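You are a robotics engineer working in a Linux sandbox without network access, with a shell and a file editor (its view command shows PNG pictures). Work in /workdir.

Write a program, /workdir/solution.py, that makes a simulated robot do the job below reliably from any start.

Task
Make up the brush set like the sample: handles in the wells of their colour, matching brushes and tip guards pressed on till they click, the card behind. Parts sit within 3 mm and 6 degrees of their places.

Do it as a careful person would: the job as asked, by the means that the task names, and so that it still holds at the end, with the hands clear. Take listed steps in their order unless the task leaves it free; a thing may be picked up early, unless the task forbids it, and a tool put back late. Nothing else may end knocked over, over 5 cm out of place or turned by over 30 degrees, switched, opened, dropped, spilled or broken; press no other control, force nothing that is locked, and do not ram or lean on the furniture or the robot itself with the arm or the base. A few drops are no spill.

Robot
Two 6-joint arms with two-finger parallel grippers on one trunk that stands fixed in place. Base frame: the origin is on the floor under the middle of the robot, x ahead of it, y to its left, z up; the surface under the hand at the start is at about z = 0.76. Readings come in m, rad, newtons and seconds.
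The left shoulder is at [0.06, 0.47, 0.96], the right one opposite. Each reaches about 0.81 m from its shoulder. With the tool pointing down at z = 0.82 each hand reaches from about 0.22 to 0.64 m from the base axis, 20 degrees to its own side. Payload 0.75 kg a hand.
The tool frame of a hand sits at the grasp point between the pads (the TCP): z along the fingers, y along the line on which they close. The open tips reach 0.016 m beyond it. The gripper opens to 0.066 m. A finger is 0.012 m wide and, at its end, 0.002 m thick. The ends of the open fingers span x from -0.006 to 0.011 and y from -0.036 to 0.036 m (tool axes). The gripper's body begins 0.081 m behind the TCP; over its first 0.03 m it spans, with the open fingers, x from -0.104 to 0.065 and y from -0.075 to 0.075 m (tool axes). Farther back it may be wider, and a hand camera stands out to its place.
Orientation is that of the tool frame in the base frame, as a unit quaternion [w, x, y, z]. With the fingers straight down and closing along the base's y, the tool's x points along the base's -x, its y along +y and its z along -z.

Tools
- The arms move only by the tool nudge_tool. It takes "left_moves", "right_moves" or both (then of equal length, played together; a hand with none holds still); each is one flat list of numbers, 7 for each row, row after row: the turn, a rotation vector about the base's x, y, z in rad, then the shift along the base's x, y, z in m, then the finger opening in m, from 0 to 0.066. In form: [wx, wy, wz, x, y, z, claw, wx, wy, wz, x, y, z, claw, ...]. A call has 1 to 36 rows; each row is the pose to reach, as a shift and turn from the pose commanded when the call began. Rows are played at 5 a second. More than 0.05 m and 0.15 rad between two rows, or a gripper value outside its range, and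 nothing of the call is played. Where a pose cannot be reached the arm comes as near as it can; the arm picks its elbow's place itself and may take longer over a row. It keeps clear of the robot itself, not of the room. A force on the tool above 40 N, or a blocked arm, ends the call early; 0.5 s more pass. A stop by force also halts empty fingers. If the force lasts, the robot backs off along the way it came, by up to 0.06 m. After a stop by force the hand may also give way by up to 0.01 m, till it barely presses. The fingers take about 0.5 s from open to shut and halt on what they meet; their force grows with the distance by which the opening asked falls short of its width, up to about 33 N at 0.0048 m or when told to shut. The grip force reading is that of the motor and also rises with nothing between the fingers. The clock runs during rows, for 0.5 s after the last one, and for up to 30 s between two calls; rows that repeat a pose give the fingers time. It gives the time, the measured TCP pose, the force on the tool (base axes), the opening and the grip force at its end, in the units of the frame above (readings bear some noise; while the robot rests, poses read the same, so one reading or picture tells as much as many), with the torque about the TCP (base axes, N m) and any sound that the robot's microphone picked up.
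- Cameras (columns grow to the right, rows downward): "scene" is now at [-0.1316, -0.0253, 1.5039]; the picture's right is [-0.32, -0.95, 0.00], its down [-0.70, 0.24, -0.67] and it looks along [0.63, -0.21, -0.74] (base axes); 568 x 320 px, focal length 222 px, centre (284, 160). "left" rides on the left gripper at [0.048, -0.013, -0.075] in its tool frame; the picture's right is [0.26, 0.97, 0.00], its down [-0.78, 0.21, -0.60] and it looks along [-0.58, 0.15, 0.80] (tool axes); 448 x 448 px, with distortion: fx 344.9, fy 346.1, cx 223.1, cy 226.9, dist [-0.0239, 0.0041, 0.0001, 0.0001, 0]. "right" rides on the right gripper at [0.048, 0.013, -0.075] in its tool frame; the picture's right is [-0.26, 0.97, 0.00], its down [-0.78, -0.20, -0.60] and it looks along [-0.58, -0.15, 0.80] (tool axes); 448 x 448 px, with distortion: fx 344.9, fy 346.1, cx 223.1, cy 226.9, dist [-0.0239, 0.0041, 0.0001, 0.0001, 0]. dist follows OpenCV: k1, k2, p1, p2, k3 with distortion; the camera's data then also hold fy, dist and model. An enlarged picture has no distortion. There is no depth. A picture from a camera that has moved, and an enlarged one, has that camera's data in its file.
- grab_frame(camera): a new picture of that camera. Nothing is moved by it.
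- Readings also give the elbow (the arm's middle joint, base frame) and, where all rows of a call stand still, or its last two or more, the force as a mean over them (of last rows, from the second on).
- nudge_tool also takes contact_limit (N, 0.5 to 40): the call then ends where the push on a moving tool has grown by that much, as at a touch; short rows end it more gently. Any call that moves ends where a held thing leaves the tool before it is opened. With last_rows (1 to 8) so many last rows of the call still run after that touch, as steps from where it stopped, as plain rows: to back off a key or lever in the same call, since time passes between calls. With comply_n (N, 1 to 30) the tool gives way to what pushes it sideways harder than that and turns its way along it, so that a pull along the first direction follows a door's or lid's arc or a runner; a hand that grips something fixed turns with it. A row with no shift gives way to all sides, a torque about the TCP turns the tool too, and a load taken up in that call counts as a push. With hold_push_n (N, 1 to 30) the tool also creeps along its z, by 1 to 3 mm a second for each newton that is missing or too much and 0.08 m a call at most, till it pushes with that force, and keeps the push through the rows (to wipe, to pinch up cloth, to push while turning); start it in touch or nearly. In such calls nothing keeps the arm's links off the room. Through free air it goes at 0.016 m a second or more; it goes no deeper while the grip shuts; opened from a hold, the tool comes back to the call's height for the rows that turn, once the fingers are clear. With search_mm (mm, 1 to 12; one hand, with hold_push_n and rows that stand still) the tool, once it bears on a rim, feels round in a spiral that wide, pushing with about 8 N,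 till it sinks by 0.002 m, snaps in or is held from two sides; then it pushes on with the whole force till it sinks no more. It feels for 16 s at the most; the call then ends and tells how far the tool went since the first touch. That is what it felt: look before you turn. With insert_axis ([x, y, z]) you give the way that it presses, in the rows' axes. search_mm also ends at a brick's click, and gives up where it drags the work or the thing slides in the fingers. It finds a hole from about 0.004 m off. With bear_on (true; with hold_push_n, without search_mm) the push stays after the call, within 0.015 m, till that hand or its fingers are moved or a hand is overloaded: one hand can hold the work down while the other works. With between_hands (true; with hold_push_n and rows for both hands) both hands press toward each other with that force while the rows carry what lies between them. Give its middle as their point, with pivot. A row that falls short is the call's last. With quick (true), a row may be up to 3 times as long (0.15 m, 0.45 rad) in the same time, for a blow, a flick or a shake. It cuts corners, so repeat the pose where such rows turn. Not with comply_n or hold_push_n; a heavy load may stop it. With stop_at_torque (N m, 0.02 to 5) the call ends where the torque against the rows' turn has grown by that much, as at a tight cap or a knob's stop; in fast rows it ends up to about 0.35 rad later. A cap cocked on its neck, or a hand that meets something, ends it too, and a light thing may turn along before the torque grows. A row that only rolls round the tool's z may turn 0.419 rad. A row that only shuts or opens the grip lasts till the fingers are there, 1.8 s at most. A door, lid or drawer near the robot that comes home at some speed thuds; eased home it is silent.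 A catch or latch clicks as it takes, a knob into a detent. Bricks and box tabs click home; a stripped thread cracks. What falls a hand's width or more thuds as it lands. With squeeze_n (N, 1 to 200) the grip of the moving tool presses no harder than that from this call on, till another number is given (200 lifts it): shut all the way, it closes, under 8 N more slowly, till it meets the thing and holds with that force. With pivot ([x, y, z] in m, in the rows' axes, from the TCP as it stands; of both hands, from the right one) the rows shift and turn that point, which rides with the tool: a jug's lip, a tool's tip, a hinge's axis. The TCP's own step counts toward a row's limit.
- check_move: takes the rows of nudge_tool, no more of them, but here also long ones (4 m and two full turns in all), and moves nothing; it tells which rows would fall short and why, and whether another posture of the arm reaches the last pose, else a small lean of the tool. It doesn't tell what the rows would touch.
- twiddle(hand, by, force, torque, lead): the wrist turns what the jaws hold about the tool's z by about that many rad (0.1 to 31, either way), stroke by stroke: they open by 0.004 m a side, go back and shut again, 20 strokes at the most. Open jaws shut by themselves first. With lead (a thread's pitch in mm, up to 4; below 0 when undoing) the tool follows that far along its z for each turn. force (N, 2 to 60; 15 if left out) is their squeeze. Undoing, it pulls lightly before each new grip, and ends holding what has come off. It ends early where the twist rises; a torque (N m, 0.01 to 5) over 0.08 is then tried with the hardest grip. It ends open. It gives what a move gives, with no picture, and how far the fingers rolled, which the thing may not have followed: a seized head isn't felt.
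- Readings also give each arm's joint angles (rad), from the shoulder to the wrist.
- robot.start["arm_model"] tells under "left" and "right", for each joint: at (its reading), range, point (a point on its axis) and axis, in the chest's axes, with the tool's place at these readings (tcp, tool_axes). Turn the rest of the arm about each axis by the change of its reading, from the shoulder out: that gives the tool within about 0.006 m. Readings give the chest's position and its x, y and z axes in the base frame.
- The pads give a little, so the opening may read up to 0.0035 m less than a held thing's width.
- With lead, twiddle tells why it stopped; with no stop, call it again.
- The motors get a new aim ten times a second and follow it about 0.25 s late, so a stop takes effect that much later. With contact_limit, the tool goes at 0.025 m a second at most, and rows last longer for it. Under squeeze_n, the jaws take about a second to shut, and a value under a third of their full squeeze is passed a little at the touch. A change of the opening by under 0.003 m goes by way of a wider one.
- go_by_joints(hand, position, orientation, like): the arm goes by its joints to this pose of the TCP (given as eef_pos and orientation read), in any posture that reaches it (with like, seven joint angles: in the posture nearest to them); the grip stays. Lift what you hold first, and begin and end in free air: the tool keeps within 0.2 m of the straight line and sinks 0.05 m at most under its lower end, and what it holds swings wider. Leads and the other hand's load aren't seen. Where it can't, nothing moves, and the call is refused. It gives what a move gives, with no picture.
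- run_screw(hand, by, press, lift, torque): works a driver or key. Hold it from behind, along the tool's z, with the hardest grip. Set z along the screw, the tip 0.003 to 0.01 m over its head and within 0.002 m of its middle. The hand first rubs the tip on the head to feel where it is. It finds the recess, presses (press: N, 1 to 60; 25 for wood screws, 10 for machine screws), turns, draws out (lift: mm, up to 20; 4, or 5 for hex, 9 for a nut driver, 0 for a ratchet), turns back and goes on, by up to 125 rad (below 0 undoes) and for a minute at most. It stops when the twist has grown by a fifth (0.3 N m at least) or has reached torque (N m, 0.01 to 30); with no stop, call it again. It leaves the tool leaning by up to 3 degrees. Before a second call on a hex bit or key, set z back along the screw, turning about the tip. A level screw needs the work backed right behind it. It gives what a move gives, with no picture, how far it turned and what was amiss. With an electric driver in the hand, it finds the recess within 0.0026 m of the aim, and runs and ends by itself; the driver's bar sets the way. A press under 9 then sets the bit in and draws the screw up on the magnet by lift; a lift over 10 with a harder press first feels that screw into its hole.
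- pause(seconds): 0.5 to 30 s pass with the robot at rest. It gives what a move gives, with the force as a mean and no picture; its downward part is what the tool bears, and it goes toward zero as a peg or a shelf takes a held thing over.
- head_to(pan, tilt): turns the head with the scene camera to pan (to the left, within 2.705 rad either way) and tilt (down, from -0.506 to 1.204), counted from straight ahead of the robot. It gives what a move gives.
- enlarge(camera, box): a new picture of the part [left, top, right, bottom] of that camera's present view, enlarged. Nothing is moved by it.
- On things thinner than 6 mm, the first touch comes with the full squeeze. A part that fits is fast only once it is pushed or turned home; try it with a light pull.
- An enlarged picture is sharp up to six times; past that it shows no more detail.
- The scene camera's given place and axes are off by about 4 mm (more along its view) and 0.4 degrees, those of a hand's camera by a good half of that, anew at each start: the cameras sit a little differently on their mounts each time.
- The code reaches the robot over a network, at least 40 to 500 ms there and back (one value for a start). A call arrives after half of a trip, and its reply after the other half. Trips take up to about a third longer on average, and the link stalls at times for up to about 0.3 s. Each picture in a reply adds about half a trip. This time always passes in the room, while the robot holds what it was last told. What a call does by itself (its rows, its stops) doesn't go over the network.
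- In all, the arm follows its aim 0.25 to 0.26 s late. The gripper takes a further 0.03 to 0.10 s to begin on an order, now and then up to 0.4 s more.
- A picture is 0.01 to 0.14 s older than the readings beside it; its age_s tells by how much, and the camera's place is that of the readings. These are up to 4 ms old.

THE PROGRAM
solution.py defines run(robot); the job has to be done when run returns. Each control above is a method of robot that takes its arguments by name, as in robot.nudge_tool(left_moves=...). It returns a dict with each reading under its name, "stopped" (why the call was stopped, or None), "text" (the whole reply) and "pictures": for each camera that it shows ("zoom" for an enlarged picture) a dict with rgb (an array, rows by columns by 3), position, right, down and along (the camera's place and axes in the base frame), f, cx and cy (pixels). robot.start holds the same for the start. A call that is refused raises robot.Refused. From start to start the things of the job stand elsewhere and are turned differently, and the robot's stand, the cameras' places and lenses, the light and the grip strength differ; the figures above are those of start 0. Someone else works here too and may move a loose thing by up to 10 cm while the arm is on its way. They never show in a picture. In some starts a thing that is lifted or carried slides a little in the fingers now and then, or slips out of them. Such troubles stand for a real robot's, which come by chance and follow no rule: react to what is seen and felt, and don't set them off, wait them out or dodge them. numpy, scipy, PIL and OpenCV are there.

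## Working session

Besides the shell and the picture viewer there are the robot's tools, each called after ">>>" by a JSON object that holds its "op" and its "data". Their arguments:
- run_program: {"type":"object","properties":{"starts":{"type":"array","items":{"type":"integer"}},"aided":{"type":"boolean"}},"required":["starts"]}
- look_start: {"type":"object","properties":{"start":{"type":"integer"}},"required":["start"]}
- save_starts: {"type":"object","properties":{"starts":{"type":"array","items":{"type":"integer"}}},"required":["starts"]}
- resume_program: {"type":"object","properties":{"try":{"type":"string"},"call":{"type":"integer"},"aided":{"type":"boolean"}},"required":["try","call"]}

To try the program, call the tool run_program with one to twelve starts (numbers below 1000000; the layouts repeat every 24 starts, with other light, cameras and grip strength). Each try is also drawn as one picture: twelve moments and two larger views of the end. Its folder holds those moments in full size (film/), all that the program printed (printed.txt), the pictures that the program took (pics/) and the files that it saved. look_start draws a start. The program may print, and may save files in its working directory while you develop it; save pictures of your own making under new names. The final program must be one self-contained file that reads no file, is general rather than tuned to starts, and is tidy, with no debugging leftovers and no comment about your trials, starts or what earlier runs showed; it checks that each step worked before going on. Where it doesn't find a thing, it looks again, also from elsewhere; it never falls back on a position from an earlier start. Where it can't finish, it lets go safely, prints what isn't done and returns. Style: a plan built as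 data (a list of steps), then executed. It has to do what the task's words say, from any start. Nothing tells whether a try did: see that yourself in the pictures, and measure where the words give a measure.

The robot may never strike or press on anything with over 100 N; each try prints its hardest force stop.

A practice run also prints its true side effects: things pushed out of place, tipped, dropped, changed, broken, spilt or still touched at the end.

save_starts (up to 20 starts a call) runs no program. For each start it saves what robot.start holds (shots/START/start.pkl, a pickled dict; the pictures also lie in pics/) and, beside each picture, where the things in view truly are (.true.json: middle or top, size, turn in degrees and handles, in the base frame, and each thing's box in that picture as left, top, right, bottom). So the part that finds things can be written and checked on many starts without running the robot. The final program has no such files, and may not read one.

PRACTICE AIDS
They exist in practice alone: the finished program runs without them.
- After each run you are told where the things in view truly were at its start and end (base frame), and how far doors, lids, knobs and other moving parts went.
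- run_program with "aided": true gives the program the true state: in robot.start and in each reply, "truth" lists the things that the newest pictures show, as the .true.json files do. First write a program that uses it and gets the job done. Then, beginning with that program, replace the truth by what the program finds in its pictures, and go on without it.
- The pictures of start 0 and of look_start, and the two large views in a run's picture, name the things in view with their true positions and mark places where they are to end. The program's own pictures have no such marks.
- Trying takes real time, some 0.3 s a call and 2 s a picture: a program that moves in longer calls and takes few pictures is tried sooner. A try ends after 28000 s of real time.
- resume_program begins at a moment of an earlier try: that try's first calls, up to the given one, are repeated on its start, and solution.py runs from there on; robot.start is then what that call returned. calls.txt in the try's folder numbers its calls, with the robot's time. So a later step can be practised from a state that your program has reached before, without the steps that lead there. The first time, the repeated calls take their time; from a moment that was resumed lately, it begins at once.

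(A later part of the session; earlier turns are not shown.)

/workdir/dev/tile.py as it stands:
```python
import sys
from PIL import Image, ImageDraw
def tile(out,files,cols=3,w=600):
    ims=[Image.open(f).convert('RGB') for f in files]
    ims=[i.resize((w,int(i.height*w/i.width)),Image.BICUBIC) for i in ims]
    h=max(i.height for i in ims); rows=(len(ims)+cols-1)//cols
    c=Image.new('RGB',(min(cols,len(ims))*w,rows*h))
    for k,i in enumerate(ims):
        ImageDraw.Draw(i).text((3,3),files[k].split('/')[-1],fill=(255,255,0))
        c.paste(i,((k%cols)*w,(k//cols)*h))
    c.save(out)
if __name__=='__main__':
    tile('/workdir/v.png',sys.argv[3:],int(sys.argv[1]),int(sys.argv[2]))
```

```bash
cd /workdir; P=runs/028_start153/pics; python3 dev/tile.py 4 400 $P/004_scene.png $P/005_zoom.png $P/006_zoom.png $P/007_zoom.png $P/035_zoom.png $P/036_zoom.png $P/037_zoom.png $P/038_zoom.png $P/041_zoom.png $P/047_zoom.png $P/052_zoom.png $P/055_right.png $P/057_zoom.png $P/071_zoom.png $P/073_zoom.png $P/077_zoom.png; cat src/j_job.py
```

```text
# ---------------------------------------------------------------- handles, brushes and guards

# Grips, the best first: the height on the part, how far beyond the TCP the pads take it, the angle
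# between fingers and axis, and a cost. The last ones, with the very tips, suit a part that lies.
GRIPS = {
    "handle": ((68, 4, 15, 0), (68, 4, 25, 0.2), (68, 4, 5, 0.2), (68, 4, 35, 1), (68, 4, 45, 2.5),
               (68, 9, 51, 3.5), (66, 9.5, 60, 4), (64, 8.5, 75, 5), (64, 7.5, 90, 6),
               (35, 9, 65, 7), (35, 7.5, 90, 7), (35, 9, 115, 7)),
    "brush": ((28, 7, 60, 0), (28, 7, 52, 0.5), (28, 7, 68, 0.7),
              (26, 10, 62, 1.5), (25, 11.7, 68, 2.5), (25, 11.2, 78, 3.5), (26, 12, 88, 4.5),
              (21.5, 11.5, 72, 6), (21.5, 12, 88, 7), (21.5, 12, 110, 7)),
    "guard": ((11, 10, 30, 0), (11, 10, 20, 0.2), (11, 10, 40, 0.4), (11, 10, 50, 1.5), (11, 10, 65, 3),
              (9, 12.7, 68, 4), (9, 13.2, 55, 4.5), (9, 11.7, 82, 5), (7, 11.7, 98, 7), (6, 12.7, 115, 7)),
}
ROOMS = ((0.016, 0), (0.009, 2.5), (0.0055, 6))      # how much wider than a part the fingers open, and a cost
ENTRY = {"handle": 0.006, "brush": 0.0055, "guard": 0.004}      # so deep, a part is past the rim
PRESSES = {"handle": (4,), "brush": (5, 9, 13, 17), "guard": (3, 6, 10)}
BEARING_ERROR = 0.35 * MM
CAPTURE = 1.8 * MM          # from so far beside a mouth, the chamfers lead a part in
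HEADINGS = np.arange(-180, 180, 10) * DEG
BACK, RISE = 0.055, 0.035
DETOUR = 4.0          # the cost of setting a part down and taking it anew

Carry = namedtuple("Carry", "cost arm part posture room rest", defaults=[None] * 5)


def best_aim(bias, spread, misses):
    """Where a mouth is the likeliest to be met, by an estimate and by the aims that have missed it."""
    places = bias + grid((-0.008,) * 2, (0.00825,) * 2, 0.5 * MM, 0)[..., :2]
    odds = (1 + ((places - bias) @ np.linalg.inv(spread) * (places - bias)).sum(-1) / 3) ** -2.5
    for miss in misses:
        odds *= 1 - 0.9 * np.exp(-(np.linalg.norm(places - miss, axis=-1) / CAPTURE) ** 4)
    return places.reshape(-1, 2)[cv2.GaussianBlur(odds, (0, 0), 1.5).argmax()]


class Fitter(Survey):

    # -- choosing a way

    def stances_for(self, arm, part, pose, held, room=ROOMS[0][0]):
        """Rated postures that have the part, held that way, at a pose, in any turn about its axis.

        Where a part has given trouble more than once, each try favours other turns.
        """
        tools = [pose @ level(0, 0, 0, heading) @ inverse(held) for heading in HEADINGS]
        floor = min(pose[2, 3] if upright(pose) else part.middle(pose)[2] - part.radius, BOARD) - MM
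        solids = self.solids(arm, [part, self.near_seat(part, pose, 0.02) and self.base(part)], floor, PARK)
        near = arm.target if arm.held else np.array([0, 0, 0, 0, 0.5, 0])
        whim = np.clip(part.troubles - 1, 0, 2) * (1 + np.cos(3 * HEADINGS + 2.4 * part.troubles))
        return sorted(((cost + 0.25 * norm((q - near)[3:]) + whim[index], q) for cost, index, q in
                       stances(arm, tools, solids, 2 * part.radius + room, BACK, RISE)), key=cost_of)

    def carry_for(self, part, start, goal, limit):
        """The easiest way to bring a part from one pose to another, if it costs under limit."""
        best = Carry(limit)
        for arm, (height, depth, tilt, cost) in product(self.arms.values(), GRIPS[part.kind]):
            if cost < best.cost and (upright(start) or tilt > 50):
                axes = tool_axes(0, tilt * DEG)
                held = inverse(frame(axes, UP * height * MM - axes @ (PAD_MIDDLE, 0, depth * MM)))
                for (leaving, _), (room, tight) in product(self.stances_for(arm, part, goal, held)[:1], ROOMS):
                    if cost + leaving + tight < best.cost:
                        for taking, q in self.stances_for(arm, part, start, held, room)[:1]:
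                            best = min(best, Carry(cost + leaving + tight + taking, arm, part, q, room), key=cost_of)
        return best

    def rests(self, part, standing):
        """Poses in which a part may stand, or else lie, on the bare spots and short of the bench's edge."""
        if standing:
            poses = [level(*spot) for spot in self.spots if part.kind != "brush"]
        else:
            poses = [lying(part, yaw * DEG) for yaw in (180, 135, 225, 90, 270, 45, 315, 0)]
            poses = [shifted(pose, (spot - part.middle(pose)) * (1, 1, 0)) for spot in self.spots for pose in poses]
        spheres, things = part.spheres(), self.things([part])
        placed = [(pose, carry(pose, spheres[None, :, :3])) for pose in poses]
        return [pose for pose, centres in placed if gaps(things, centres, spheres[:, 3]) > 5 * MM
                and centres[..., 0].min() > SHARED_AREA[0][0] - 0.022]

    def detour(self, part, rest, limit):
        """The easiest way to bring a part to a rest, with the cost of fitting it from there."""
        second = self.carry_for(part, rest, self.seat(part), limit - DETOUR)
        first = self.carry_for(part, part.pose, rest, limit - DETOUR - second.cost)
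        return first._replace(cost=first.cost + second.cost + DETOUR, rest=rest) if first.arm else Carry(limit)

    def choose(self, parts):
        """The easiest way to fit one of some parts, at once or by way of a bare spot; or None."""
        best = Carry(45.0)
        for part in parts:
            best = min(best, self.carry_for(part, part.pose, self.seat(part), best.cost), key=cost_of)
        for (standing, good_enough), part in product(((True, DETOUR + 2.5), (False, DETOUR + 16)), parts):
            if best.cost > good_enough and self.carry_for(part, part.pose, part.pose, 2 * best.cost).arm:
                for rest in self.rests(part, standing):
                    if best.cost > good_enough and norm((part.pose - rest)[:2, 3]) > 0.03:
                        best = min(best, self.detour(part, rest, best.cost), key=cost_of)
        self.note("plan", best.arm and best.part.name, best.arm and best.arm.side, best.cost, best.posture, best.room, best.rest is not None and best.rest[:3, 2:].T)
        return best if best.arm else None

    # -- taking and leaving

    def rest_on_floor(self, part):
        """Uses that a loose, upright part stands either on a board or on the table."""
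        floor = min((BOARD, TABLE), key=lambda z: abs(z - part.pose[2, 3]))
        if upright(part.pose) and abs(floor - part.pose[2, 3]) < 8 * MM:
            gain = part.spread[:, 2] / (part.spread[2, 2] + (1.5 * MM) ** 2)
            part.pose = twisted(part.pose, gain * (floor - part.pose[2, 3]))
            part.spread = part.spread - np.outer(gain, part.spread[2])

    def grasp(self, arm, part, q, room):
        tool = arm.forward(q)
        grasp, back = inverse(part.pose) @ tool, -tool[:3, 2]
        self.travel(arm, arm.posture_near(shifted(tool, back * BACK), q), 2 * part.radius + room + MM)
        if self.sight(arm, part, upright_spread(4 * MM, MM, 0.5 * DEG)) < 0.6 and not part.troubles:
            raise Setback(f"the {part.name} does not look as it should")
        self.rest_on_floor(part)
        arm.settle(shifted(part.pose @ grasp, back * 0.014), back, 1.2 * MM, 3)
        self.sight(arm, part, upright_spread(0.5 * MM, 0.5 * MM, 0.2 * DEG))
        self.note_socket(part)
        arm.glide(part.pose @ grasp, 0.2)
        self.state(arm, "at")
        self.shut_on(arm, part)

    def shut_on(self, arm, part):
        arm.grip(0)
        self.state(arm, "shut")
        self.check_grip(arm, part)
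        arm.held, arm.taken_at = (part, inverse(arm.pose) @ part.pose), (part.pose, arm.target)
        part.sunk = 0.0

    def lift(self, arm):
        arm.glide(shifted(arm.forward(arm.target), UP * RISE), 0.3)
        self.state(arm, "up")

    def let_go(self, arm, room=0.014, back=BACK):
        part, held = arm.held
        part.pose, part.spread = arm.pose @ held, upright_spread(1.5 * MM, 2 * MM, DEG)
        arm.rest()
        arm.play([arm.target] * 2)
        arm.grip(2 * part.radius + room)
        arm.held = None
        self.back_off(arm, -arm.forward(arm.target)[:3, 2] * back)

    def back_off(self, arm, by):
        """Moves a hand by a shift, or by as much of it as the arm can reach."""
        for share in (1, 0.6, 0.3):
            way = arm.line(arm.target, shifted(arm.forward(arm.target), by * share))
            if way:
                return arm.follow(way, 0.5)

    def set_down(self, arm, rest, q):
        """Leaves the held part at rest on a board or, if it meets none there, on the table."""
        part = arm.held[0]
        tool = axis_onto(arm.forward(q), arm.held[1], rest)
        self.travel(arm, reach(arm, shifted(tool, UP * 0.025), q))
        self.sight_held(arm)
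        for lower in (0, BOARD - TABLE):
            arm.glide(axis_onto(tool, arm.held[1], shifted(rest, -UP * (lower + 4.5 * MM))), 0.12)
            self.state(arm, "down")
            if (rest - arm.pose @ arm.held[1])[2, 3] < lower + 2.3 * MM:
                break
        self.let_go(arm)
        self.sight(arm, part, 0)

    # -- lining a held part up with its mouth

    def stand_off(self, arm, q, points, seen):
        """A posture near q from which the hand's camera sees some points past what the hand holds, or None."""
        (part, held), tool, eye = arm.held, arm.forward(q), self.eye(arm.side)
        away = unit((tool[:3, 0] - tool[:3, 2]) * [1, 1, 0])
        solids, load, rated = self.solids(arm), self.load(arm), []
        for shift in [away * a + tool[:3, 1] * b + UP * c for a in (0, 0.03, 0.06, 0.1)
                      for b in (0, -0.025, 0.025, -0.045, 0.045) for c in (0, 0.04)]:
            further = arm.posture_near(shifted(tool, shift), q)
            if further is not None and clearance(arm, further, solids, arm.width, load) > 8 * MM:
                there = arm.forward(further)
                eye.pose = there @ arm.mount
                view = self.screened(eye.behind(finger_bodies(there, arm.width) + part.bodies(there @ held)),
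                                     points.mean(0), [part, *seen])
                hidden = 1 - view.shows(view.project(points), 10).mean()
                if hidden < 0.9:
                    rated.append((hidden + 4 * norm(shift) + 0.3 * norm(further - q), further))
        self.note("stand off", len(rated), min(rated, key=cost_of, default=[None])[0])
        return min(rated, key=cost_of)[1] if rated else None

    def sight_mouth(self, arm, pic, doubt):
        """Measures, in a picture from a hand's camera, what the part in that hand goes on."""
        part = arm.held[0]
        if part.kind == "handle":
            self.move_stand(self.fit_stand(pic))
        else:
            self.sight(arm, self.base(part), upright_spread(doubt, doubt / 3, 0.1 * DEG), pic)

    def look_ahead(self, arm, q):
        """Measures the mouth with the camera of the hand that holds the part; tells whether that could be done."""
        part = arm.held[0]
        rim = (circle(0.02, (0, 0, 0), 12) if part.kind == "handle" else
               np.vstack([circle(0.013, (0, 0, z), 6) for z in (-0.03, 0, 0.01)]))
        post = self.stand_off(arm, q, carry(self.mouth(part), rim), [self.base(part)])
        if post is None:
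            return False
        self.travel(arm, post)
        pic = self.picture(arm.side)
        self.sight_held(arm, pic)
        try:
            self.sight_mouth(arm, pic, 2.5 * MM)
        except Setback:
            if not part.troubles:
                raise
            return False
        return True

    def bring(self, arm, q):
        """Brings the held part over its mouth; gives the spread of where that is."""
        part, tool = arm.held[0], arm.forward(q)

        def hover(gap):
            return reach(arm, axis_onto(tool, arm.held[1], shifted(self.mouth(part), UP * gap)), q)

        seen = part.kind != "guard" and self.look_ahead(arm, hover(0.02))
        self.travel(arm, hover(0.012))
        pic = self.picture(arm.side) if part.kind == "brush" else None
        self.sight_held(arm, pic)
        if pic and seen:
            with suppress(Setback):
                self.sight_mouth(arm, pic, 0.4 * MM)
        return np.eye(2) * (0.5 * MM if seen else 2.5 * MM) ** 2

    def watch_post(self, arm, spread, shunned):
        """Where the other hand sees a held part and its base from the side that tells the most.

        Returns the posture and the direction across that view, or None.
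        """
        (part, held), watcher = arm.held, self.other(arm)
        pose, well, eye = arm.pose @ held, self.stand @ level(*WELLS[part.colour]), self.eye(watcher.side)
        own = [p for p in self.parts.values() if p.colour == part.colour and p.fitted] + [part]
        marks = [carry(pose, np.vstack([circle(part.radius, (0, 0, z), 8) for z in (0.002, 0.012)])),
                 carry(well, np.vstack([circle(0.01, (0, 0, z), 8) for z in (0, 0.025, 0.05)]))]
        rated = []
        for cost, q in self.viewpoints(watcher, (pose[:3, 3] + well[:3, 3]) / 2 + UP * 0.01, 0.3,
                                       range(-70, 71, 10), (30, 45, 60)):
            tool = watcher.forward(q)
            eye.pose = tool @ watcher.mount
            view = eye.behind(finger_bodies(tool, FULL_OPEN) + hand_bodies(arm.pose)
                              + [near_finger(arm, eye.pose[:3, 3])])
            shown = [self.screened(view, m.mean(0), own).shows(view.project(m), 10).mean() for m in marks]
            across = unit(np.cross(UP, pose[:3, 3] - eye.pose[:3, 3]))[:2]
            after = np.linalg.inv(np.linalg.inv(spread) + np.outer(across, across) / BEARING_ERROR ** 2)
            if shown[0] > 0.35 and shown[1] > 0.6 and all(abs(across @ way) < np.cos(7 * DEG) for way in shunned):
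                rated.append((np.sqrt(np.trace(after)) / MM + 0.1 * cost + 0.03 * norm(q - watcher.target)
                              - 0.3 * sum(shown), q, across))
        return min(rated, key=cost_of)[1:] if rated else None

    def watch(self, arm, bias, spread):
        """Measures with the other hand's camera how far a held part is beside its base's axis.

        Returns the updated bias, which is added to the mouth's place, and its spread; or None.
        """
        (part, held), side = arm.held, self.other(arm).side
        well, loose = level(*WELLS[part.colour]), upright_spread(3 * MM, 2 * MM, 0.7 * DEG)
        if part.kind == "handle":
            base = self.fit_stand(self.picture(side)) @ well
        else:
            handle = self.parts["handle", part.colour]
            pic = self.picture(side, carry(self.stand @ well, [(0, 0, -0.02), (0, 0, 0.09)]), 4)
            found = self.fit(pic, self.stem(part.colour), handle.pose, loose, handle.sunk)
            if not found:
                raise Setback(f"the {handle.name} is not where it was")
            base = found.pose
        pose = arm.pose @ held
        pic = self.picture(side, part.surround(pose, 0.018), 4)
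        eye = pic.pose[:3, 3]
        seen = self.fit(pic, part, pose, loose, 0, [near_finger(arm, eye)])
        if not seen or seen.share < 0.55:
            return None
        across = unit(np.cross(base[:3, 2], base[:3, 3] - eye))
        beside = across @ (seen.pose[:3, 3] - eye)
        surprise = across @ (pose - self.mouth(part))[:3, 3] - across[:2] @ bias - beside
        gain = spread @ across[:2] / (across[:2] @ spread @ across[:2] + BEARING_ERROR ** 2)
        self.note("watch", across[:2] * 10, "beside", beside / MM, "surprise", surprise / MM, (bias + gain * surprise) / MM)
        return bias + gain * surprise, spread - np.outer(gain, across[:2] @ spread)

    # -- putting it in

    def sunk(self, arm):
        """How far the held part has gone into its mouth."""
        part, held = arm.held
        return (self.mouth(part) - arm.pose @ held)[2, 3]

    def enter(self, arm, over):
        """Lowers the held part by steps; tells whether it goes in rather than bears on the rim."""
        kind = arm.held[0].kind
        for depth in ENTRY[kind] + np.array([0, 3, 6]) * MM:
            arm.glide(over(-depth), 0.1)
            self.state(arm, "enter")
            if self.sunk(arm) > ENTRY[kind]:
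                if SEATS[kind][2] - self.sunk(arm) > 3 * MM:
                    arm.glide(over(-SEATS[kind][2]), 0.15)
                    self.state(arm, "down")
                return True
            if self.sunk(arm) < depth - 3.5 * MM and arm.reading("contact_force")[2] > 5:
                break
        return False

    def press_home(self, arm, clicks):
        """Presses the held part down, harder and harder till it clicks."""
        part = arm.held[0]
        for force in PRESSES[part.kind]:
            if self.link.clicks == clicks:
                arm.press(force, self.seat(part)[:3, 3])
                self.state(arm, f"press {force}")
        arm.press(0, self.seat(part)[:3, 3])

    def narrow_down(self, arm, bias, spread, shunned):
        """Lets the other hand watch from several sides, till the way to the mouth is known well enough."""
        for _ in range(4):
            post = self.watch_post(arm, spread, shunned) if np.trace(spread) > (0.9 * MM) ** 2 else None
            if post is None:
                break
            self.travel(self.other(arm), post[0], FULL_OPEN, 0.025)
            seen = self.watch(arm, bias, spread)
            if seen:
                bias, spread = seen
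            else:
                shunned.append(post[1])
        return bias, spread

    def insert(self, arm, q):
        """Puts the held part into its mouth; each miss makes it look again and aim elsewhere."""
        part, tool, misses, shunned = arm.held[0], arm.forward(q), [], []
        bias, spread, clicks = np.zeros(2), self.bring(arm, q), self.link.clicks

        def over(gap):
            return axis_onto(tool, arm.held[1], shifted(self.mouth(part), np.r_[aim, gap]))

        for attempt in range(8):
            bias, spread = self.narrow_down(arm, bias, spread, shunned)
            aim = best_aim(bias, spread, misses)
            arm.settle(over(0.004), UP, 0.8 * MM, 7)
            self.state(arm, "over")
            misses.append((arm.pose @ arm.held[1] - self.mouth(part))[:2, 3])
            try:
                if self.enter(arm, over):
                    self.press_home(arm, clicks)
            except Stopped:
                self.check_grip(arm, part)
            if self.sunk(arm) > WELL_DEPTH - 5 * MM if part.kind == "handle" else self.link.clicks > clicks:
                return self.leave_fitted(arm)
            if part.kind == "brush" and self.sunk(arm) > 9 * MM:
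                return self.leave_for_new_grip(arm)
            arm.glide(over(0.014), 0.3)
            self.sight_held(arm)
            spread = spread + np.eye(2) * (0.4 * MM * min(attempt + 1, 3)) ** 2
        raise Setback(f"the {part.name} does not go in")

    def leave_fitted(self, arm):
        """Lets a part go in its place and looks whether it stays there."""
        part = arm.held[0]
        part.fitted, part.sunk = True, HIDDEN_WHEN_FITTED[part.kind]
        self.let_go(arm)
        self.sight(arm, part, 0)
        self.note("fitted", part.name, twist_to(self.seat(part), part.pose) / UNITS)
        if not self.near_seat(part, part.pose, 0.008):
            raise Setback(f"the {part.name} did not stay in its place")

    def leave_for_new_grip(self, arm):
        """Leaves a brush standing in its handle, where the fingers bear on that before it is home."""
        part = arm.held[0]
        part.sunk = HIDDEN_WHEN_FITTED[part.kind]
        self.let_go(arm)
        self.sight(arm, part, 0)

    def set_aside(self, arm, planned=None):
        """Leaves the held part in a planned rest or else in the first one that the hand can get at."""
        part, held = arm.held
        for rest in [planned] * (planned is not None) + self.rests(part, True) + self.rests(part, False):
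            for _, q in self.stances_for(arm, part, rest, held)[:1]:
                return self.set_down(arm, rest, q)
        raise Setback(f"the {arm.side} hand cannot bring the {part.name} anywhere")

    def put_away(self, arm):
        """Leaves what a hand holds on a bare spot or, if it cannot stand there, where it was taken."""
        if arm.held[0].kind in ("handle", "guard"):
            with suppress(Setback):
                self.set_aside(arm)
        if arm.held:
            self.put_back(arm)

    def put_back(self, arm):
        """Feels the held part back into the place that it was taken from."""
        home, q = arm.taken_at
        tool = home @ inverse(arm.held[1])
        self.travel(arm, reach(arm, shifted(tool, UP * RISE), q))
        for aside in (0, 1.5, -1.5, 3, -3, 4.5, -4.5):
            aim = shifted(tool, tool[:3, 1] * aside * MM)
            arm.settle(shifted(aim, UP * 0.018))
            arm.glide(shifted(aim, UP * 0.007), 0.1)
            self.state(arm, "back")
            if (arm.pose - tool)[2, 3] < 0.011:
                break
        with suppress(Stopped):
            arm.glide(aim, 0.15, contact_limit=12)
        self.let_go(arm)

    def deliver(self, arm, rest):
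        """Brings the held part into its place or, if that is planned or has to be, to a bare spot."""
        part, held = arm.held
        direct = self.stances_for(arm, part, self.seat(part), held)
        if rest is None and direct and direct[0][0] < 30:
            self.insert(arm, direct[0][1])
        else:
            self.set_aside(arm, rest)

    def fit_next(self, kind):
        """Does the next thing toward having all parts of a kind in their places."""
        arm, rest = self.holder(), None
        if arm and arm.held[0].kind != kind:
            return self.put_away(arm)
        if arm is None:
            loose = self.loose([kind])
            known = [part for part in loose if part.pose is not None]
            plan = self.choose([part for part in known if not part.doubtful])
            if plan is None:
                if any(part.doubtful for part in known):
                    return self.inspect(next(part for part in known if part.doubtful))
                if len(known) < len(loose):
                    return self.search([part for part in loose if part.pose is None])
                known[0].troubles += 1
                raise Setback(f"no hand can get at the {known[0].name}")
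            arm, rest, self.at_work = plan.arm, plan.rest, plan.part
            self.park(self.other(arm))
            self.grasp(arm, plan.part, plan.posture, plan.room)
            if kind != "handle" and self.near_seat(plan.part, plan.part.pose, 0.008):
                self.press_home(arm, self.link.clicks)
                return self.leave_fitted(arm)
            self.lift(arm)
        self.at_work = arm.held[0]
        self.sight_held(arm)
        self.deliver(arm, rest)
```

View /workdir/v.png

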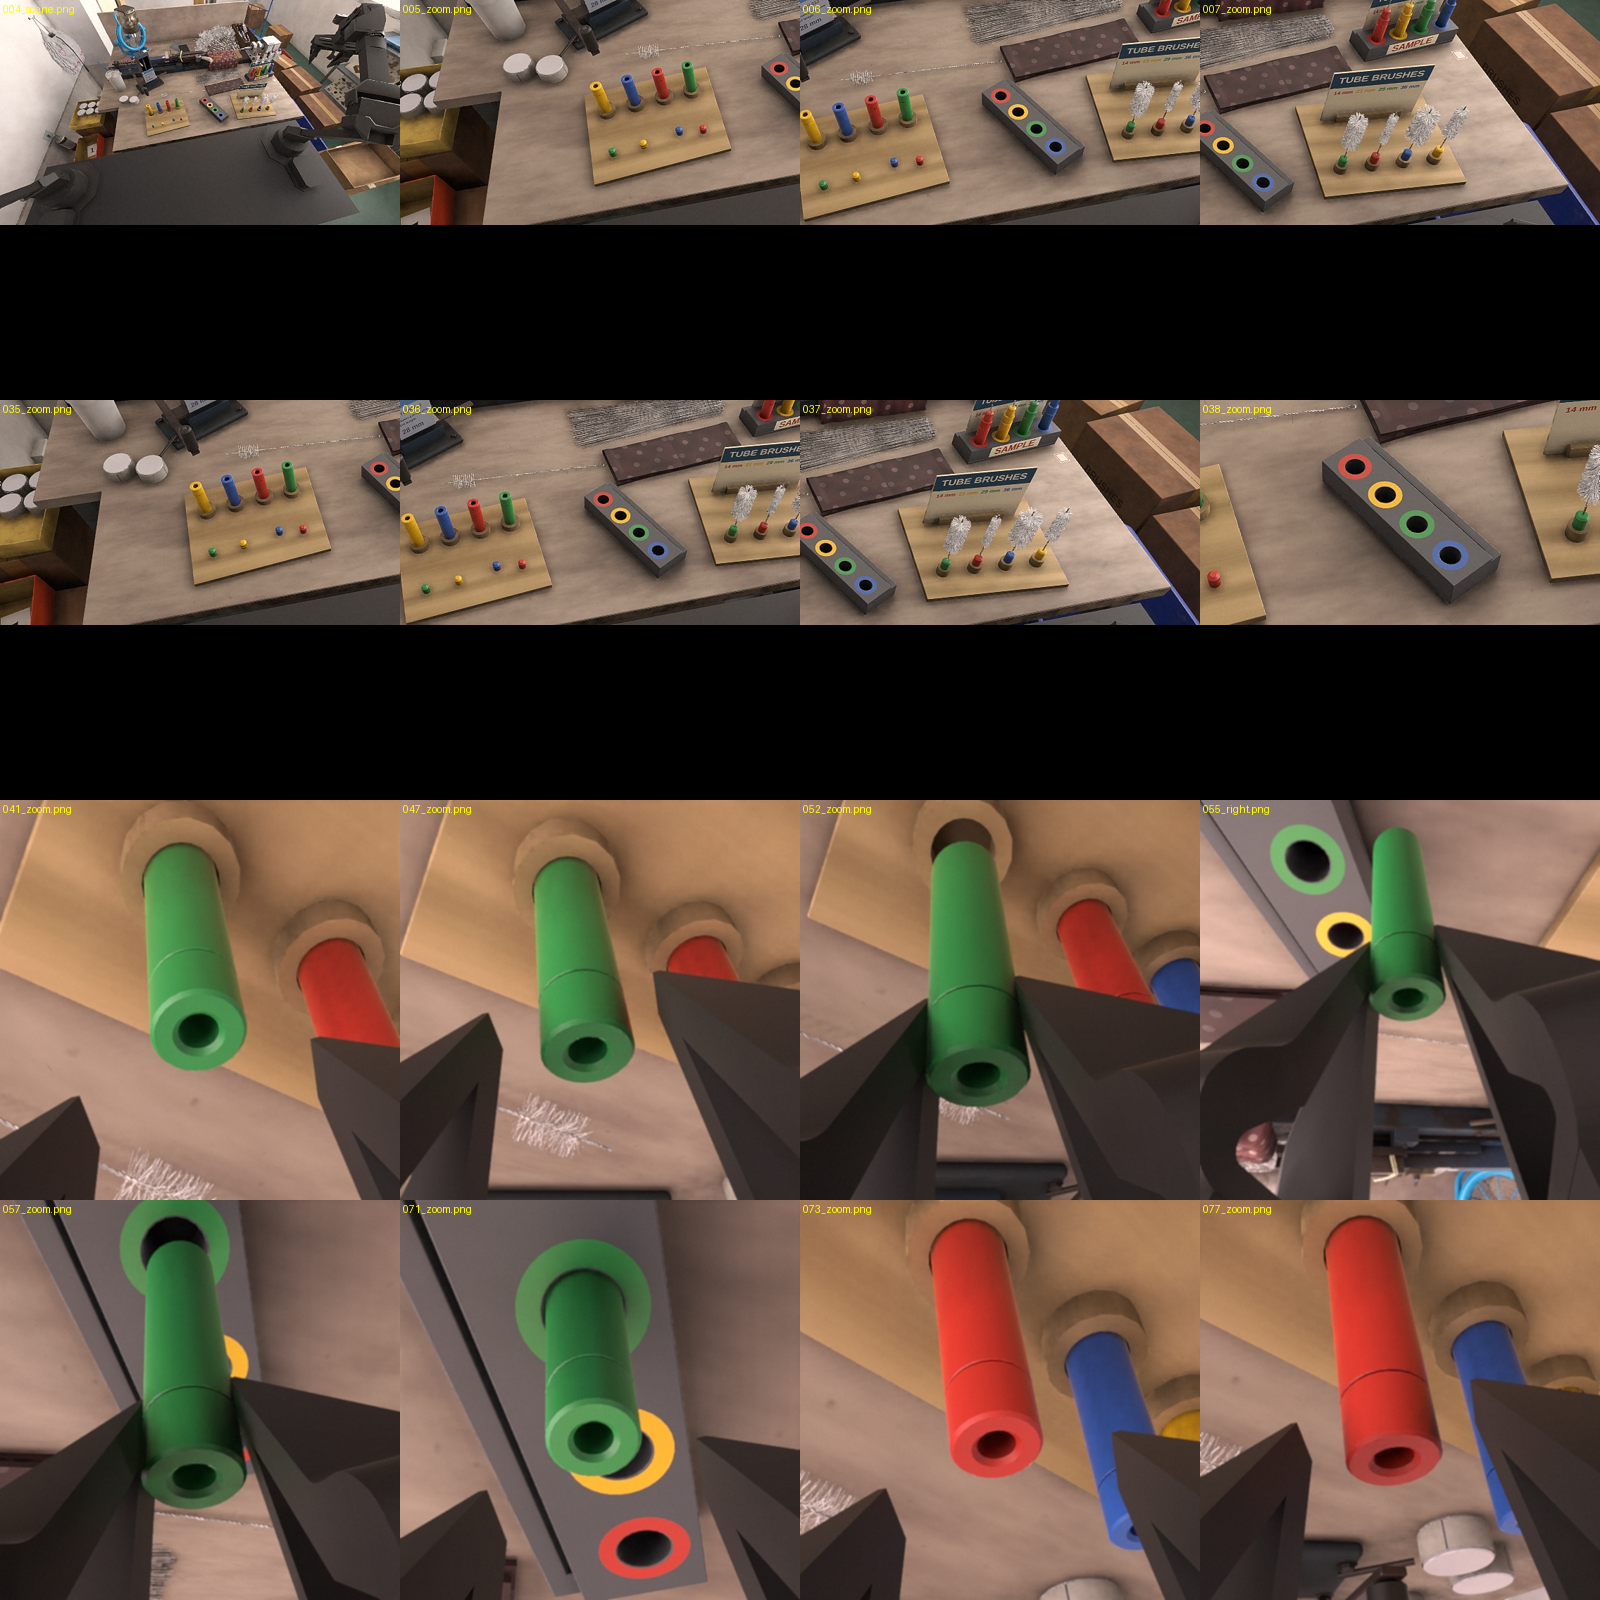

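```bash
cd /workdir; sed -n 1,560p solution.py
```

```text
import copy
from collections import namedtuple
from contextlib import suppress
from itertools import product

import numpy as np
import cv2
from scipy.optimize import least_squares
from scipy.spatial.transform import Rotation

MM = 0.001
DEG = np.pi / 180
UP = np.array([0.0, 0.0, 1.0])
UNITS = np.repeat([MM, DEG], 3)


class Setback(Exception):
    """A step did not work out and may be tried again."""


class Stopped(Setback):
    """An arm did not get to the end of its move."""


# ---------------------------------------------------------------- geometry

def norm(v):
    return float(np.linalg.norm(v))


def unit(v):
    return np.asarray(v, float) / max(norm(v), 1e-12)


def turn(vector):
    return cv2.Rodrigues(np.asarray(vector, float))[0]


def turn_of(matrix):
    return Rotation.from_matrix(matrix).as_rotvec()


def turn_between(a, b):
    """The shortest rotation vector that takes direction a to direction b."""
    axis = np.cross(a, b)
    return unit(axis) * np.arctan2(norm(axis), np.dot(a, b))


def about(axis, angle):
    """Rotation matrices about a coordinate axis, for an angle or an array of them."""
    angle = np.asarray(angle, float)
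    i, j = (axis + 1) % 3, (axis + 2) % 3
    out = np.zeros(angle.shape + (3, 3))
    out[..., axis, axis] = 1
    out[..., i, i] = out[..., j, j] = np.cos(angle)
    out[..., j, i] = np.sin(angle)
    out[..., i, j] = -np.sin(angle)
    return out


def frame(rotation, place=(0, 0, 0)):
    out = np.eye(4)
    out[:3, :3], out[:3, 3] = rotation, place
    return out


def level(x, y, z, yaw=0.0):
    return frame(about(2, yaw), (x, y, z))


def yaw_of(pose):
    return float(np.arctan2(pose[1, 0], pose[0, 0]))


def inverse(pose):
    return frame(pose[:3, :3].T, -pose[:3, :3].T @ pose[:3, 3])


def carry(pose, points):
    return np.asarray(points, float) @ pose[:3, :3].T + pose[:3, 3]


def shifted(pose, by):
    return frame(pose[:3, :3], pose[:3, 3] + by)


def twisted(pose, twist):
    """The pose shifted by twist[:3] and turned about its own origin by twist[3:]."""
    return frame(turn(twist[3:]) @ pose[:3, :3], pose[:3, 3] + twist[:3])


def twist_to(pose, goal):
    return np.r_[goal[:3, 3] - pose[:3, 3], turn_of(goal[:3, :3] @ pose[:3, :3].T)]


def tool_axes(heading, tilt):
    """Fingers down, then swung by tilt to point toward heading; they close level."""
    return about(2, heading) @ about(1, -tilt) @ np.diag([-1.0, 1.0, -1.0])


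# ---------------------------------------------------------------- the arms

JOINTS = [0, 1, 3, 4, 5, 6]          # of the seven readings, the third is no joint
UPPER_ARM, ELBOW_BEND, FOREARM, HAND = 0.3059, 0.1974, 0.3, 0.1997
DEAD_BAND = np.array([5, 12, 6, 5, 7, 5]) * 1e-3     # rad that friction holds each joint
LAG = np.array([3.5, 12, 5.5, 4, 4.5, 3]) * 1e-3      # rad that it stops short of its aim
STIFFNESS = np.array([100, 265, 227, 20, 110, 10])    # N m for each rad that a joint is off its aim
STRAIGHT = 0.035          # with the wrist bent by less, a pose does not tell how the forearm is rolled
FULL_OPEN = 0.066


class Arm:
    """Kinematics and driver of one arm. Poses are true ones: readings plus joint offsets."""

    def __init__(self, link, side):
        model = link.start["arm_model"][side]
        self.link, self.side = link, side
        self.sign = 1 if side == "right" else -1
        self.shoulder = np.add(model["point"][1], link.reply["chest position"])
        self.limits = np.array(model["range"])[JOINTS]
        self.offsets = np.zeros(6)
        self.mount_error = np.zeros(6)
        self.given_mount = inverse(self.read_pose) @ given_pose(link.start["pictures"][side])
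        self.opening = min(self.width, FULL_OPEN)
        self.held = None          # a part and its pose in the tool frame
        self.taken_at = None      # that part's pose and the arm's posture when it was taken
        self.rest()
        self.commanded, self.synced = self.read_pose, False

    def reading(self, name):
        return self.link.reply[f"{self.side}_{name}"]

    @property
    def read_joints(self):
        return np.array(self.reading("joint angles"))[JOINTS]

    @property
    def read_pose(self):
        rotation = Rotation.from_quat(np.roll(self.reading("orientation"), -1))
        return frame(rotation.as_matrix(), self.reading("eef_pos"))

    @property
    def width(self):
        return self.reading("grip_width")

    @property
    def grips(self):
        """Whether the fingers are shut on something."""
        return self.opening == 0 and self.width > 0.8 * MM

    @property
    def joints(self):
        return self.read_joints + self.offsets

    @property
    def pose(self):
        return self.correction(self.read_joints, self.offsets) @ self.read_pose

    @property
    def mount(self):
        return self.given_mount @ twisted(np.eye(4), self.mount_error)

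    def correction(self, read_joints, offsets):
        return self.forward(read_joints + offsets) @ inverse(self.forward(read_joints))

    def chain(self, q):
        """Elbow, wrist and tool pose for joint angles, or for an array of them."""
        q = np.asarray(q, float)
        swing = about(2, self.sign * q[..., 0])
        elbow = self.shoulder + (swing @ about(1, q[..., 1] + ELBOW_BEND))[..., 2] * UPPER_ARM
        fore = swing @ about(1, q[..., 1] + q[..., 2])
        wrist = elbow + fore[..., 2] * FOREARM
        tool = np.zeros(q.shape[:-1] + (4, 4))
        tool[..., :3, :3] = (fore @ about(2, self.sign * q[..., 3]) @ about(1, q[..., 4])
                             @ about(2, self.sign * q[..., 5]))
        tool[..., :3, 3] = wrist + tool[..., :3, 2] * HAND
        tool[..., 3, 3] = 1
        return elbow, wrist, tool

    def forward(self, q):
        return self.chain(q)[2]

    def postures(self, pose):
        """The joint angles, within their limits, that give a tool pose."""
        reach = pose[:3, 3] - pose[:3, 2] * HAND - self.shoulder
        span = norm(reach)
        if not 0.05 < span < UPPER_ARM + FOREARM - 2 * MM:
            return []
        swing = np.arctan2(reach[1], reach[0])
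        at_shoulder = np.arccos((UPPER_ARM ** 2 + span ** 2 - FOREARM ** 2) / (2 * UPPER_ARM * span))
        at_elbow = np.arccos((UPPER_ARM ** 2 + FOREARM ** 2 - span ** 2) / (2 * UPPER_ARM * FOREARM))
        upper = np.arccos(reach[2] / span) - at_shoulder
        fore = upper + np.pi - at_elbow
        m = (about(2, swing) @ about(1, fore)).T @ pose[:3, :3]
        out = []
        for s in (1, -1):
            q = np.array([self.sign * swing, upper - ELBOW_BEND, fore - upper + ELBOW_BEND,
                          self.sign * np.arctan2(s * m[1, 2], s * m[0, 2]),
                          s * np.arccos(np.clip(m[2, 2], -1, 1)),
                          self.sign * np.arctan2(s * m[2, 1], -s * m[2, 0])])
            if self.allows(q):
                out.append(q)
        return out

    def allows(self, q):
        read = q - self.offsets
        return np.all((read > self.limits[:, 0] + 0.06) & (read < self.limits[:, 1] - 0.06))

    def posture_near(self, pose, near):
        found = self.postures(pose)
        return min(found, key=lambda q: norm(q - near)) if found else None

    def line(self, q, goal):
        """Postures along the straight way from posture q to a tool pose, or None."""
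        start = self.forward(q)
        twist = twist_to(start, goal)
        count = int(max(norm(twist[:3]) / 0.01, norm(twist[3:]) / 0.08)) + 1
        out = []
        for i in range(1, count + 1):
            following = self.posture_near(twisted(start, twist * i / count), q)
            if following is None or np.abs(following - q).max() > 0.4:
                return None
            out.append(following)
            q = following
        return out

    def jacobian(self, q):
        poses = self.forward(q + np.vstack([np.zeros(6), np.eye(6) * 1e-5]))
        return np.array([twist_to(poses[0], pose) for pose in poses[1:]]).T / 1e-5

    def aim_for(self, q):
        """The pose to command so that the arm, for all its sag and friction, rests in posture q."""
        elbow, wrist, _ = self.chain(q)
        sag = np.zeros(6)
        sag[1] = 0.043 * norm((wrist - self.shoulder)[:2])
        sag[2] = 0.022 * norm((wrist - elbow)[:2])
        aim = q - self.offsets - sag + LAG * self.sense + self.trim + self.push
        aim[4] = np.copysign(max(abs(aim[4]), STRAIGHT), aim[4])
        return self.forward(aim)

    def play(self, postures, pushes=None, **options):
        """Plays postures as rows, with further rows between them where steps are too long."""
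        aims = [self.commanded]
        for i, q in enumerate(postures):
            self.sense = np.clip(self.sense + 4 * (q - self.target) / DEAD_BAND, -1, 1)
            self.target, self.push = q, self.push if pushes is None else pushes[i]
            twist = twist_to(aims[-1], self.aim_for(q))
            count = int(max(norm(twist[:3]) / 0.048, norm(twist[3:]) / 0.145)) + 1
            aims += [twisted(aims[-1], twist * k / count) for k in range(1, count + 1)]
        for first in range(1, len(aims), 36):
            rows = []
            for aim in aims[first:first + 36]:
                twist = twist_to(self.commanded, aim)
                rows += [*twist[3:], *twist[:3], self.opening]
            reply = self.link.call("nudge_tool", **{f"{self.side}_moves": [float(x) for x in rows]},
                                   **options)
            self.commanded = aim
            if reply["stopped"]:
                self.lose_aim()
                raise Stopped(f"the {self.side} arm was stopped: {reply['stopped']}")
            if "out of reach" in reply["text"] and norm(twist_to(self.read_pose, aim) / UNITS) > 20:
                self.lose_aim()
                raise Stopped(f"the {self.side} arm could not follow")
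        if np.abs(self.joints - self.target).max() > 0.5:
            self.lose_aim()
            raise Stopped(f"the {self.side} arm has taken another posture")

    def rest(self):
        """Takes the posture that the arm is in for the one that it should be in."""
        self.target, (self.trim, self.sense, self.push) = self.joints, np.zeros((3, 6))

    def lose_aim(self):
        """After a move that ended early, guesses the commanded pose from where the arm is."""
        self.rest()
        self.commanded, self.synced = self.aim_for(self.target), False

    def follow(self, way, speed, **options):
        """Moves through a list of postures, easing in and out; speed 1 is the fastest."""
        way = np.vstack([self.target, way])
        way = np.vstack([np.linspace(a, b, int(np.abs(b - a).max() / 0.04) + 1, endpoint=False)
                         for a, b in zip(way, way[1:])] + [way[-1]])
        poses = self.forward(way)
        steps = np.abs([twist_to(a, b) for a, b in zip(poses, poses[1:])])
        effort = np.max([np.linalg.norm(steps[:, :3], axis=1) / 0.04,
                         np.linalg.norm(steps[:, 3:], axis=1) / 0.12,
                         np.abs(np.diff(way, axis=0)).max(1) / 0.13], 0) / speed
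        effort *= 1 + (np.abs(way[1:, 4] - self.offsets[4]) < 4 * STRAIGHT)
        done = np.r_[0, np.cumsum(effort + 1e-9)]
        count = int(done[-1]) + 2
        pace = np.minimum(1, np.minimum(np.arange(1, count + 1), np.arange(count, 0, -1)) / 2)
        marks = np.cumsum(pace) / pace.sum() * done[-1]
        self.play(np.array([np.interp(marks, done, joint) for joint in way.T]).T, **options)

    def glide(self, pose, speed, **options):
        way = self.line(self.target, pose)
        if way is None:
            raise Setback(f"the {self.side} arm cannot go straight there")
        self.follow(way, speed, **options)

    def settle(self, pose, back=UP, tolerance=0.6 * MM, tries=5):
        """Comes to a pose from one side, with a better aim each time, till it rests there.

        Every joint arrives the way that it turns when the tool goes on from there, so that
        friction holds it back by the same amount each time and in the move that follows.
        """
        q = self.posture_near(pose, self.target)
        if q is None:
            raise Setback(f"out of the {self.side} arm's reach")
        jacobian = self.jacobian(q)
        lead = np.linalg.solve(jacobian, np.r_[back * 0.007, 0, 0, 0])
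        lead = np.where(lead < 0, -1, 1) * np.maximum(np.abs(lead), 1.4 * DEAD_BAND)
        if norm(self.forward(self.target)[:3, 3] - pose[:3, 3]) > 0.025:
            self.glide(self.forward(q + lead), 0.6)
        for attempt in range(tries):
            self.play([q + lead * share for share in (1, 1, 0.6, 0.25, 0, 0)])
            miss = twist_to(self.pose, pose)
            if norm(miss[:3]) > 0.015:
                raise Stopped(f"something holds the {self.side} arm up")
            if norm(miss[:3] - 0.7 * back * (miss[:3] @ back)) < tolerance:
                break
            self.trim = self.trim + np.linalg.solve(jacobian, miss) * max(0.3, 0.6 / (attempt + 1))

    def press(self, force, point):
        """Presses straight down at a point with so many newtons, by aiming beyond the posture."""
        load = np.array([0, 0, -force])
        lever = point - self.forward(self.target)[:3, 3]
        push = self.jacobian(self.target).T @ np.r_[load, np.cross(lever, load)] / STIFFNESS
        steps = int(abs(push[1] - self.push[1]) / 0.009) + 1
        pushes = [*np.linspace(self.push, push, steps + 1)[1:], push]
        self.play([self.target] * len(pushes), pushes)

    def grip(self, opening, **options):
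        self.opening = float(np.clip(opening, 0, FULL_OPEN))
        self.play([self.target] * 3, **options)

    def jump(self, q):
        """Goes to a posture by the joints; this also makes the commanded pose known."""
        self.rest()
        aim = self.aim_for(q)
        self.link.call("go_by_joints", hand=self.side, position=aim[:3, 3].tolist(),
                       orientation=np.roll(Rotation.from_matrix(aim[:3, :3]).as_quat(), 1).tolist(),
                       like=np.insert(q - self.offsets, 2, 0.0).tolist())
        self.commanded, self.target, self.synced = aim, q, True


class Link:
    """The robot, with its newest readings."""

    def __init__(self, robot):
        self.robot, self.start, self.reply = robot, robot.start, robot.start
        self.clicks = 0

    def call(self, name, **arguments):
        try:
            reply = getattr(self.robot, name)(**arguments)
        except self.robot.Refused as refusal:
            raise Setback(f"{name} was refused: {refusal}") from None
        if "left_eef_pos" in reply:
            self.reply = reply
        self.clicks += any(f"heard: {sound}" in reply["text"] for sound in ("snap", "click"))
        return reply


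# ---------------------------------------------------------------- pictures

COLOURS = ("red", "yellow", "green", "blue")
PALEST = 0.35          # the least vividness that a glossy surface has


def given_pose(data):
    left, _, right = np.linalg.svd(np.array([data["right"], data["down"], data["along"]], float).T)
    return frame(left @ right, data["position"])


def vividness(rgb, colour):
    """How strongly pixels show a colour; above 1 they have it for sure."""
    r, g, b = np.moveaxis(np.asarray(rgb, np.float32), -1, 0)
    if colour == "red":
        return np.minimum((r - g) / (0.4 * r + 4), (r - b) / (0.42 * r + 4)) * (g - b < 0.27 * (r - b))
    if colour == "yellow":
        return (g - b) / (0.46 * g + 5) * ((g > 0.57 * r) & (g < 1.05 * r))
    if colour == "green":
        return np.minimum(g - r, g - b) / (0.2 * g + 4)
    if colour == "blue":
        return np.minimum((b - r) / (0.28 * b + 4), (b - g) / (0.17 * b + 3))
    return np.minimum((b - r) / (0.2 * b + 4), (g - r) / (0.15 * g + 1))      # the card's dark blue band


class Picture:
    def __init__(self, data, pose):
        self.rgb = np.ascontiguousarray(data["rgb"], np.uint8)
        self.values = self.rgb.astype(np.float32)
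        self.size = np.array(self.rgb.shape[1::-1])
        self.given, self.pose = given_pose(data), pose
        self.focal = np.array([data["f"], data.get("fy", data["f"])], float)
        self.centre = np.array([data["cx"], data["cy"]], float)
        self.dist = np.array(data.get("dist", np.zeros(2)), float)
        self.masks = {}
        self.covered = np.zeros(self.rgb.shape[:2], np.uint8)

    def project(self, points):
        local = carry(inverse(self.pose), points)
        flat = local[..., :2] / np.maximum(local[..., 2:], 0.01)
        r2 = np.minimum((flat ** 2).sum(-1, keepdims=True), 1.5)
        return flat * (1 + self.dist[0] * r2 + self.dist[1] * r2 ** 2) * self.focal + self.centre

    def rays(self, pixels):
        flat = bent = (np.asarray(pixels, float) - self.centre) / self.focal
        for _ in range(3):
            r2 = (flat ** 2).sum(-1, keepdims=True)
            flat = bent / (1 + self.dist[0] * r2 + self.dist[1] * r2 ** 2)
        return np.concatenate([flat, np.ones_like(r2)], -1) @ self.pose[:3, :3].T

    def at_height(self, pixels, z):
        rays, eye = self.rays(pixels), self.pose[:3, 3]
        return eye + rays * (z - eye[2]) / np.minimum(rays[..., 2:], -1e-3)

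    def shows(self, pixels, border=2):
        inside = np.clip(pixels, border, self.size - 1 - border)
        return np.all(inside == pixels, -1) & (self.at(self.covered, inside) == 0)

    def at(self, layer, pixels):
        """The values of an array of the picture's size at the nearest pixels."""
        nearest = np.clip(np.round(pixels).astype(int), 0, self.size - 1)
        return layer[nearest[..., 1], nearest[..., 0]]

    def behind(self, bodies):
        """The picture with convex bodies, each a set of points, marked as covering it."""
        out = copy.copy(self)
        out.covered = self.covered.copy()
        for points in bodies:
            pixels = np.clip(self.project(points), -5000, 5000).astype(np.int32)
            if carry(inverse(self.pose), points)[:, 2].min() > 0:
                cv2.fillConvexPoly(out.covered, cv2.convexHull(pixels), 1)
        return out

    def sample(self, pixels):
        pixels = pixels.astype(np.float32)
        return cv2.remap(self.values, pixels[..., 0], pixels[..., 1], cv2.INTER_LINEAR,
                         borderMode=cv2.BORDER_REPLICATE)

    def vivid(self, colour):
        return vividness(cv2.GaussianBlur(self.values, (0, 0), 0.6), colour)

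    def mask(self, colour):
        if colour not in self.masks:
            self.masks[colour] = self.vivid(colour) > 1
        return self.masks[colour]

    def scale(self, point):
        """Pixels to a metre at a point."""
        return self.focal[0] / max((point - self.pose[:3, 3]) @ self.pose[:3, 2], 0.02)

    def edges(self, pixels, normals, colour, reach, gloss):
        """How far along each outward normal the colour ends, and where it was found to.

        A shiny rim may hide the colour for the last gloss pixels. With no colour, any edge will do.
        """
        steps = np.arange(-2 * int(reach + gloss + 3), 2 * int(reach + 3) + 1) / 2
        profile = self.sample(pixels[:, None] + normals[:, None] * steps[:, None])
        slope = np.linalg.norm(np.roll(profile, -1, 1) - np.roll(profile, 1, 1), axis=-1)
        score = slope * (np.abs(steps) <= reach)
        if colour:
            vivid = vividness(profile, colour)
            coloured = vivid > np.clip(0.7 * np.percentile(vivid, 90, axis=1, keepdims=True), PALEST, 1)
            score *= np.any([np.roll(coloured, k, 1) for k in range(4, 5 + int(2 * gloss))], 0)
            score *= ~np.roll(coloured, -4, 1)
        else:
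            crest = slope >= np.maximum(np.roll(slope, 1, 1), np.roll(slope, -1, 1))
            score, slope = (np.minimum(v, 30 + 0.05 * v) for v in (score * crest, slope))
        best = (score / (1 + (steps / reach) ** 2)).argmax(1)
        rows = np.arange(len(best))[:, None]
        around = np.clip(best[:, None] + np.arange(-3, 4), 0, len(steps) - 1)
        peak = score[rows[:, 0], best]
        weights = np.maximum(slope[rows, around] - 0.4 * peak[:, None], 0) + 1e-9
        return (weights * steps[around]).sum(1) / weights.sum(1), peak > 8


def circle(radius, centre, count=48):
    angles = np.arange(count) * 2 * np.pi / count
    return np.c_[np.cos(angles), np.sin(angles), 0 * angles] * radius + centre


def fit_edges(pic, pose, spread, borders, first_reach=2.5 * MM):
    """Fits a pose to colour edges.

    spread is the covariance of the pose's twist; borders(pic, pose) lists (colour, points,
    next points), each pair a short piece of edge with the colour on its right in the picture.
    Returns the pose, the picture's information about it and the share of the edges that fit.
    """
    prior, start = np.linalg.inv(spread), pose
    information, share = np.zeros((6, 6)), 0.0
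    scale = pic.scale(pose[:3, 3])
    for least, span in ((4, first_reach), (3, 1.2 * MM), (2, 0.6 * MM), (2, 0.5 * MM)):
        reach = max(least, span * scale)
        points, normals, targets, count = [], [], [], 0
        for colour, here, there in borders(pic, pose):
            pixels = pic.project(carry(pose, here))
            along = pic.project(carry(pose, there)) - pixels
            normal = along[:, ::-1] * [1, -1] / (np.linalg.norm(along, axis=1, keepdims=True) + 1e-9)
            pixels, here = pixels + along / 2, (here + there) / 2
            seen = pic.shows(pixels, 4)
            if seen.any():
                offset, found = pic.edges(pixels[seen], normal[seen], colour, reach, 0.7 * MM * scale)
                points.append(here[seen][found])
                normals.append(normal[seen][found])
                targets.append((pixels[seen] + normal[seen] * offset[:, None])[found])
                count += int(seen.sum())
        if sum(map(len, points)) < 10:
            return start, np.zeros((6, 6)), 0.0
        points, normals, targets = np.vstack(points), np.vstack(normals), np.vstack(targets)
        noise = max(0.35, reach / 5)
        swell, unsure = 0.0, 0.3 + 0.06 * MM * scale       # blur and gloss shift all edges alike
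        for _ in range(4):
            world = carry(pose, points)
            pixels = pic.project(world)
            miss = ((targets - pixels) * normals).sum(1)
            push = np.stack([((pic.project(world + d) - pixels) * normals).sum(1) / 1e-5
                             for d in np.eye(3) * 1e-5], 1)
            rows = np.c_[push, np.cross(world - pose[:3, 3], push)]
            weights = 1 / (1 + ((miss - swell) / (1.5 * noise)) ** 2) ** 2 / (4 * noise ** 2)
            total, alike = weights.sum() + unsure ** -2, weights @ rows
            swell = weights @ miss / total
            information = rows.T @ (rows * weights[:, None]) - np.outer(alike, alike) / total
            pull = rows.T @ (weights * (miss - swell)) + prior @ twist_to(pose, start)
            pose = twisted(pose, np.linalg.solve(information + prior, pull))
        share = float((np.abs(miss) < max(0.9, 0.3 * MM * scale)).sum() / count)
    return pose, information, share


def likely_shifts(pic, pose, spread, point, most):
    """A grid of the shifts in the picture that a point of an unsure pose may have.

    Also returns how unlikely each is, and the matrix that turns a shift into the pose's twist.
    """
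    push = (pic.project(point + np.eye(3) * 1e-5) - pic.project(point)).T / 1e-5
    push = push @ np.c_[np.eye(3), -np.cross(np.eye(3), point - pose[:3, 3])]
    seen = push @ spread @ push.T + 4 * np.eye(2)
    span = np.minimum(3.5 * np.sqrt(np.diag(seen)), most).astype(int)
    shifts = np.stack(np.meshgrid(*(np.arange(-s, s + 1) for s in span)), -1)
    return shifts, (shifts @ np.linalg.inv(seen) * shifts).sum(-1), spread @ push.T @ np.linalg.inv(seen)


def line_up(pic, pose, spread, colour, outlines, hiding):
    """Shifts a pose till its outlines in the picture cover the likeliest patch of its colour.

    The bodies in hiding lie in front of it and shift with it.
    """
    points, pixels = (np.vstack(v) for v in zip(*outlines))
    middle = carry(pose, points.mean(0))
    shifts, costs, twists = likely_shifts(pic, pose, spread, middle, 250)
    band = int(max(2, 2.5 * MM * pic.scale(middle)))
    corner = np.floor(pixels.min(0)).astype(int) - band
    if np.ptp(pixels, axis=0).max() > 2 * pic.size.max():
        return pose
    shape = np.zeros(np.ceil(pixels.max(0) - corner).astype(int)[::-1] + band + 1, np.uint8)
    for _, outline in outlines:
        cv2.fillConvexPoly(shape, np.round(outline - corner).astype(np.int32), 1)
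    template = 2.0 * shape - cv2.dilate(shape, np.ones((2 * band + 1,) * 2))
    for body in hiding:
```

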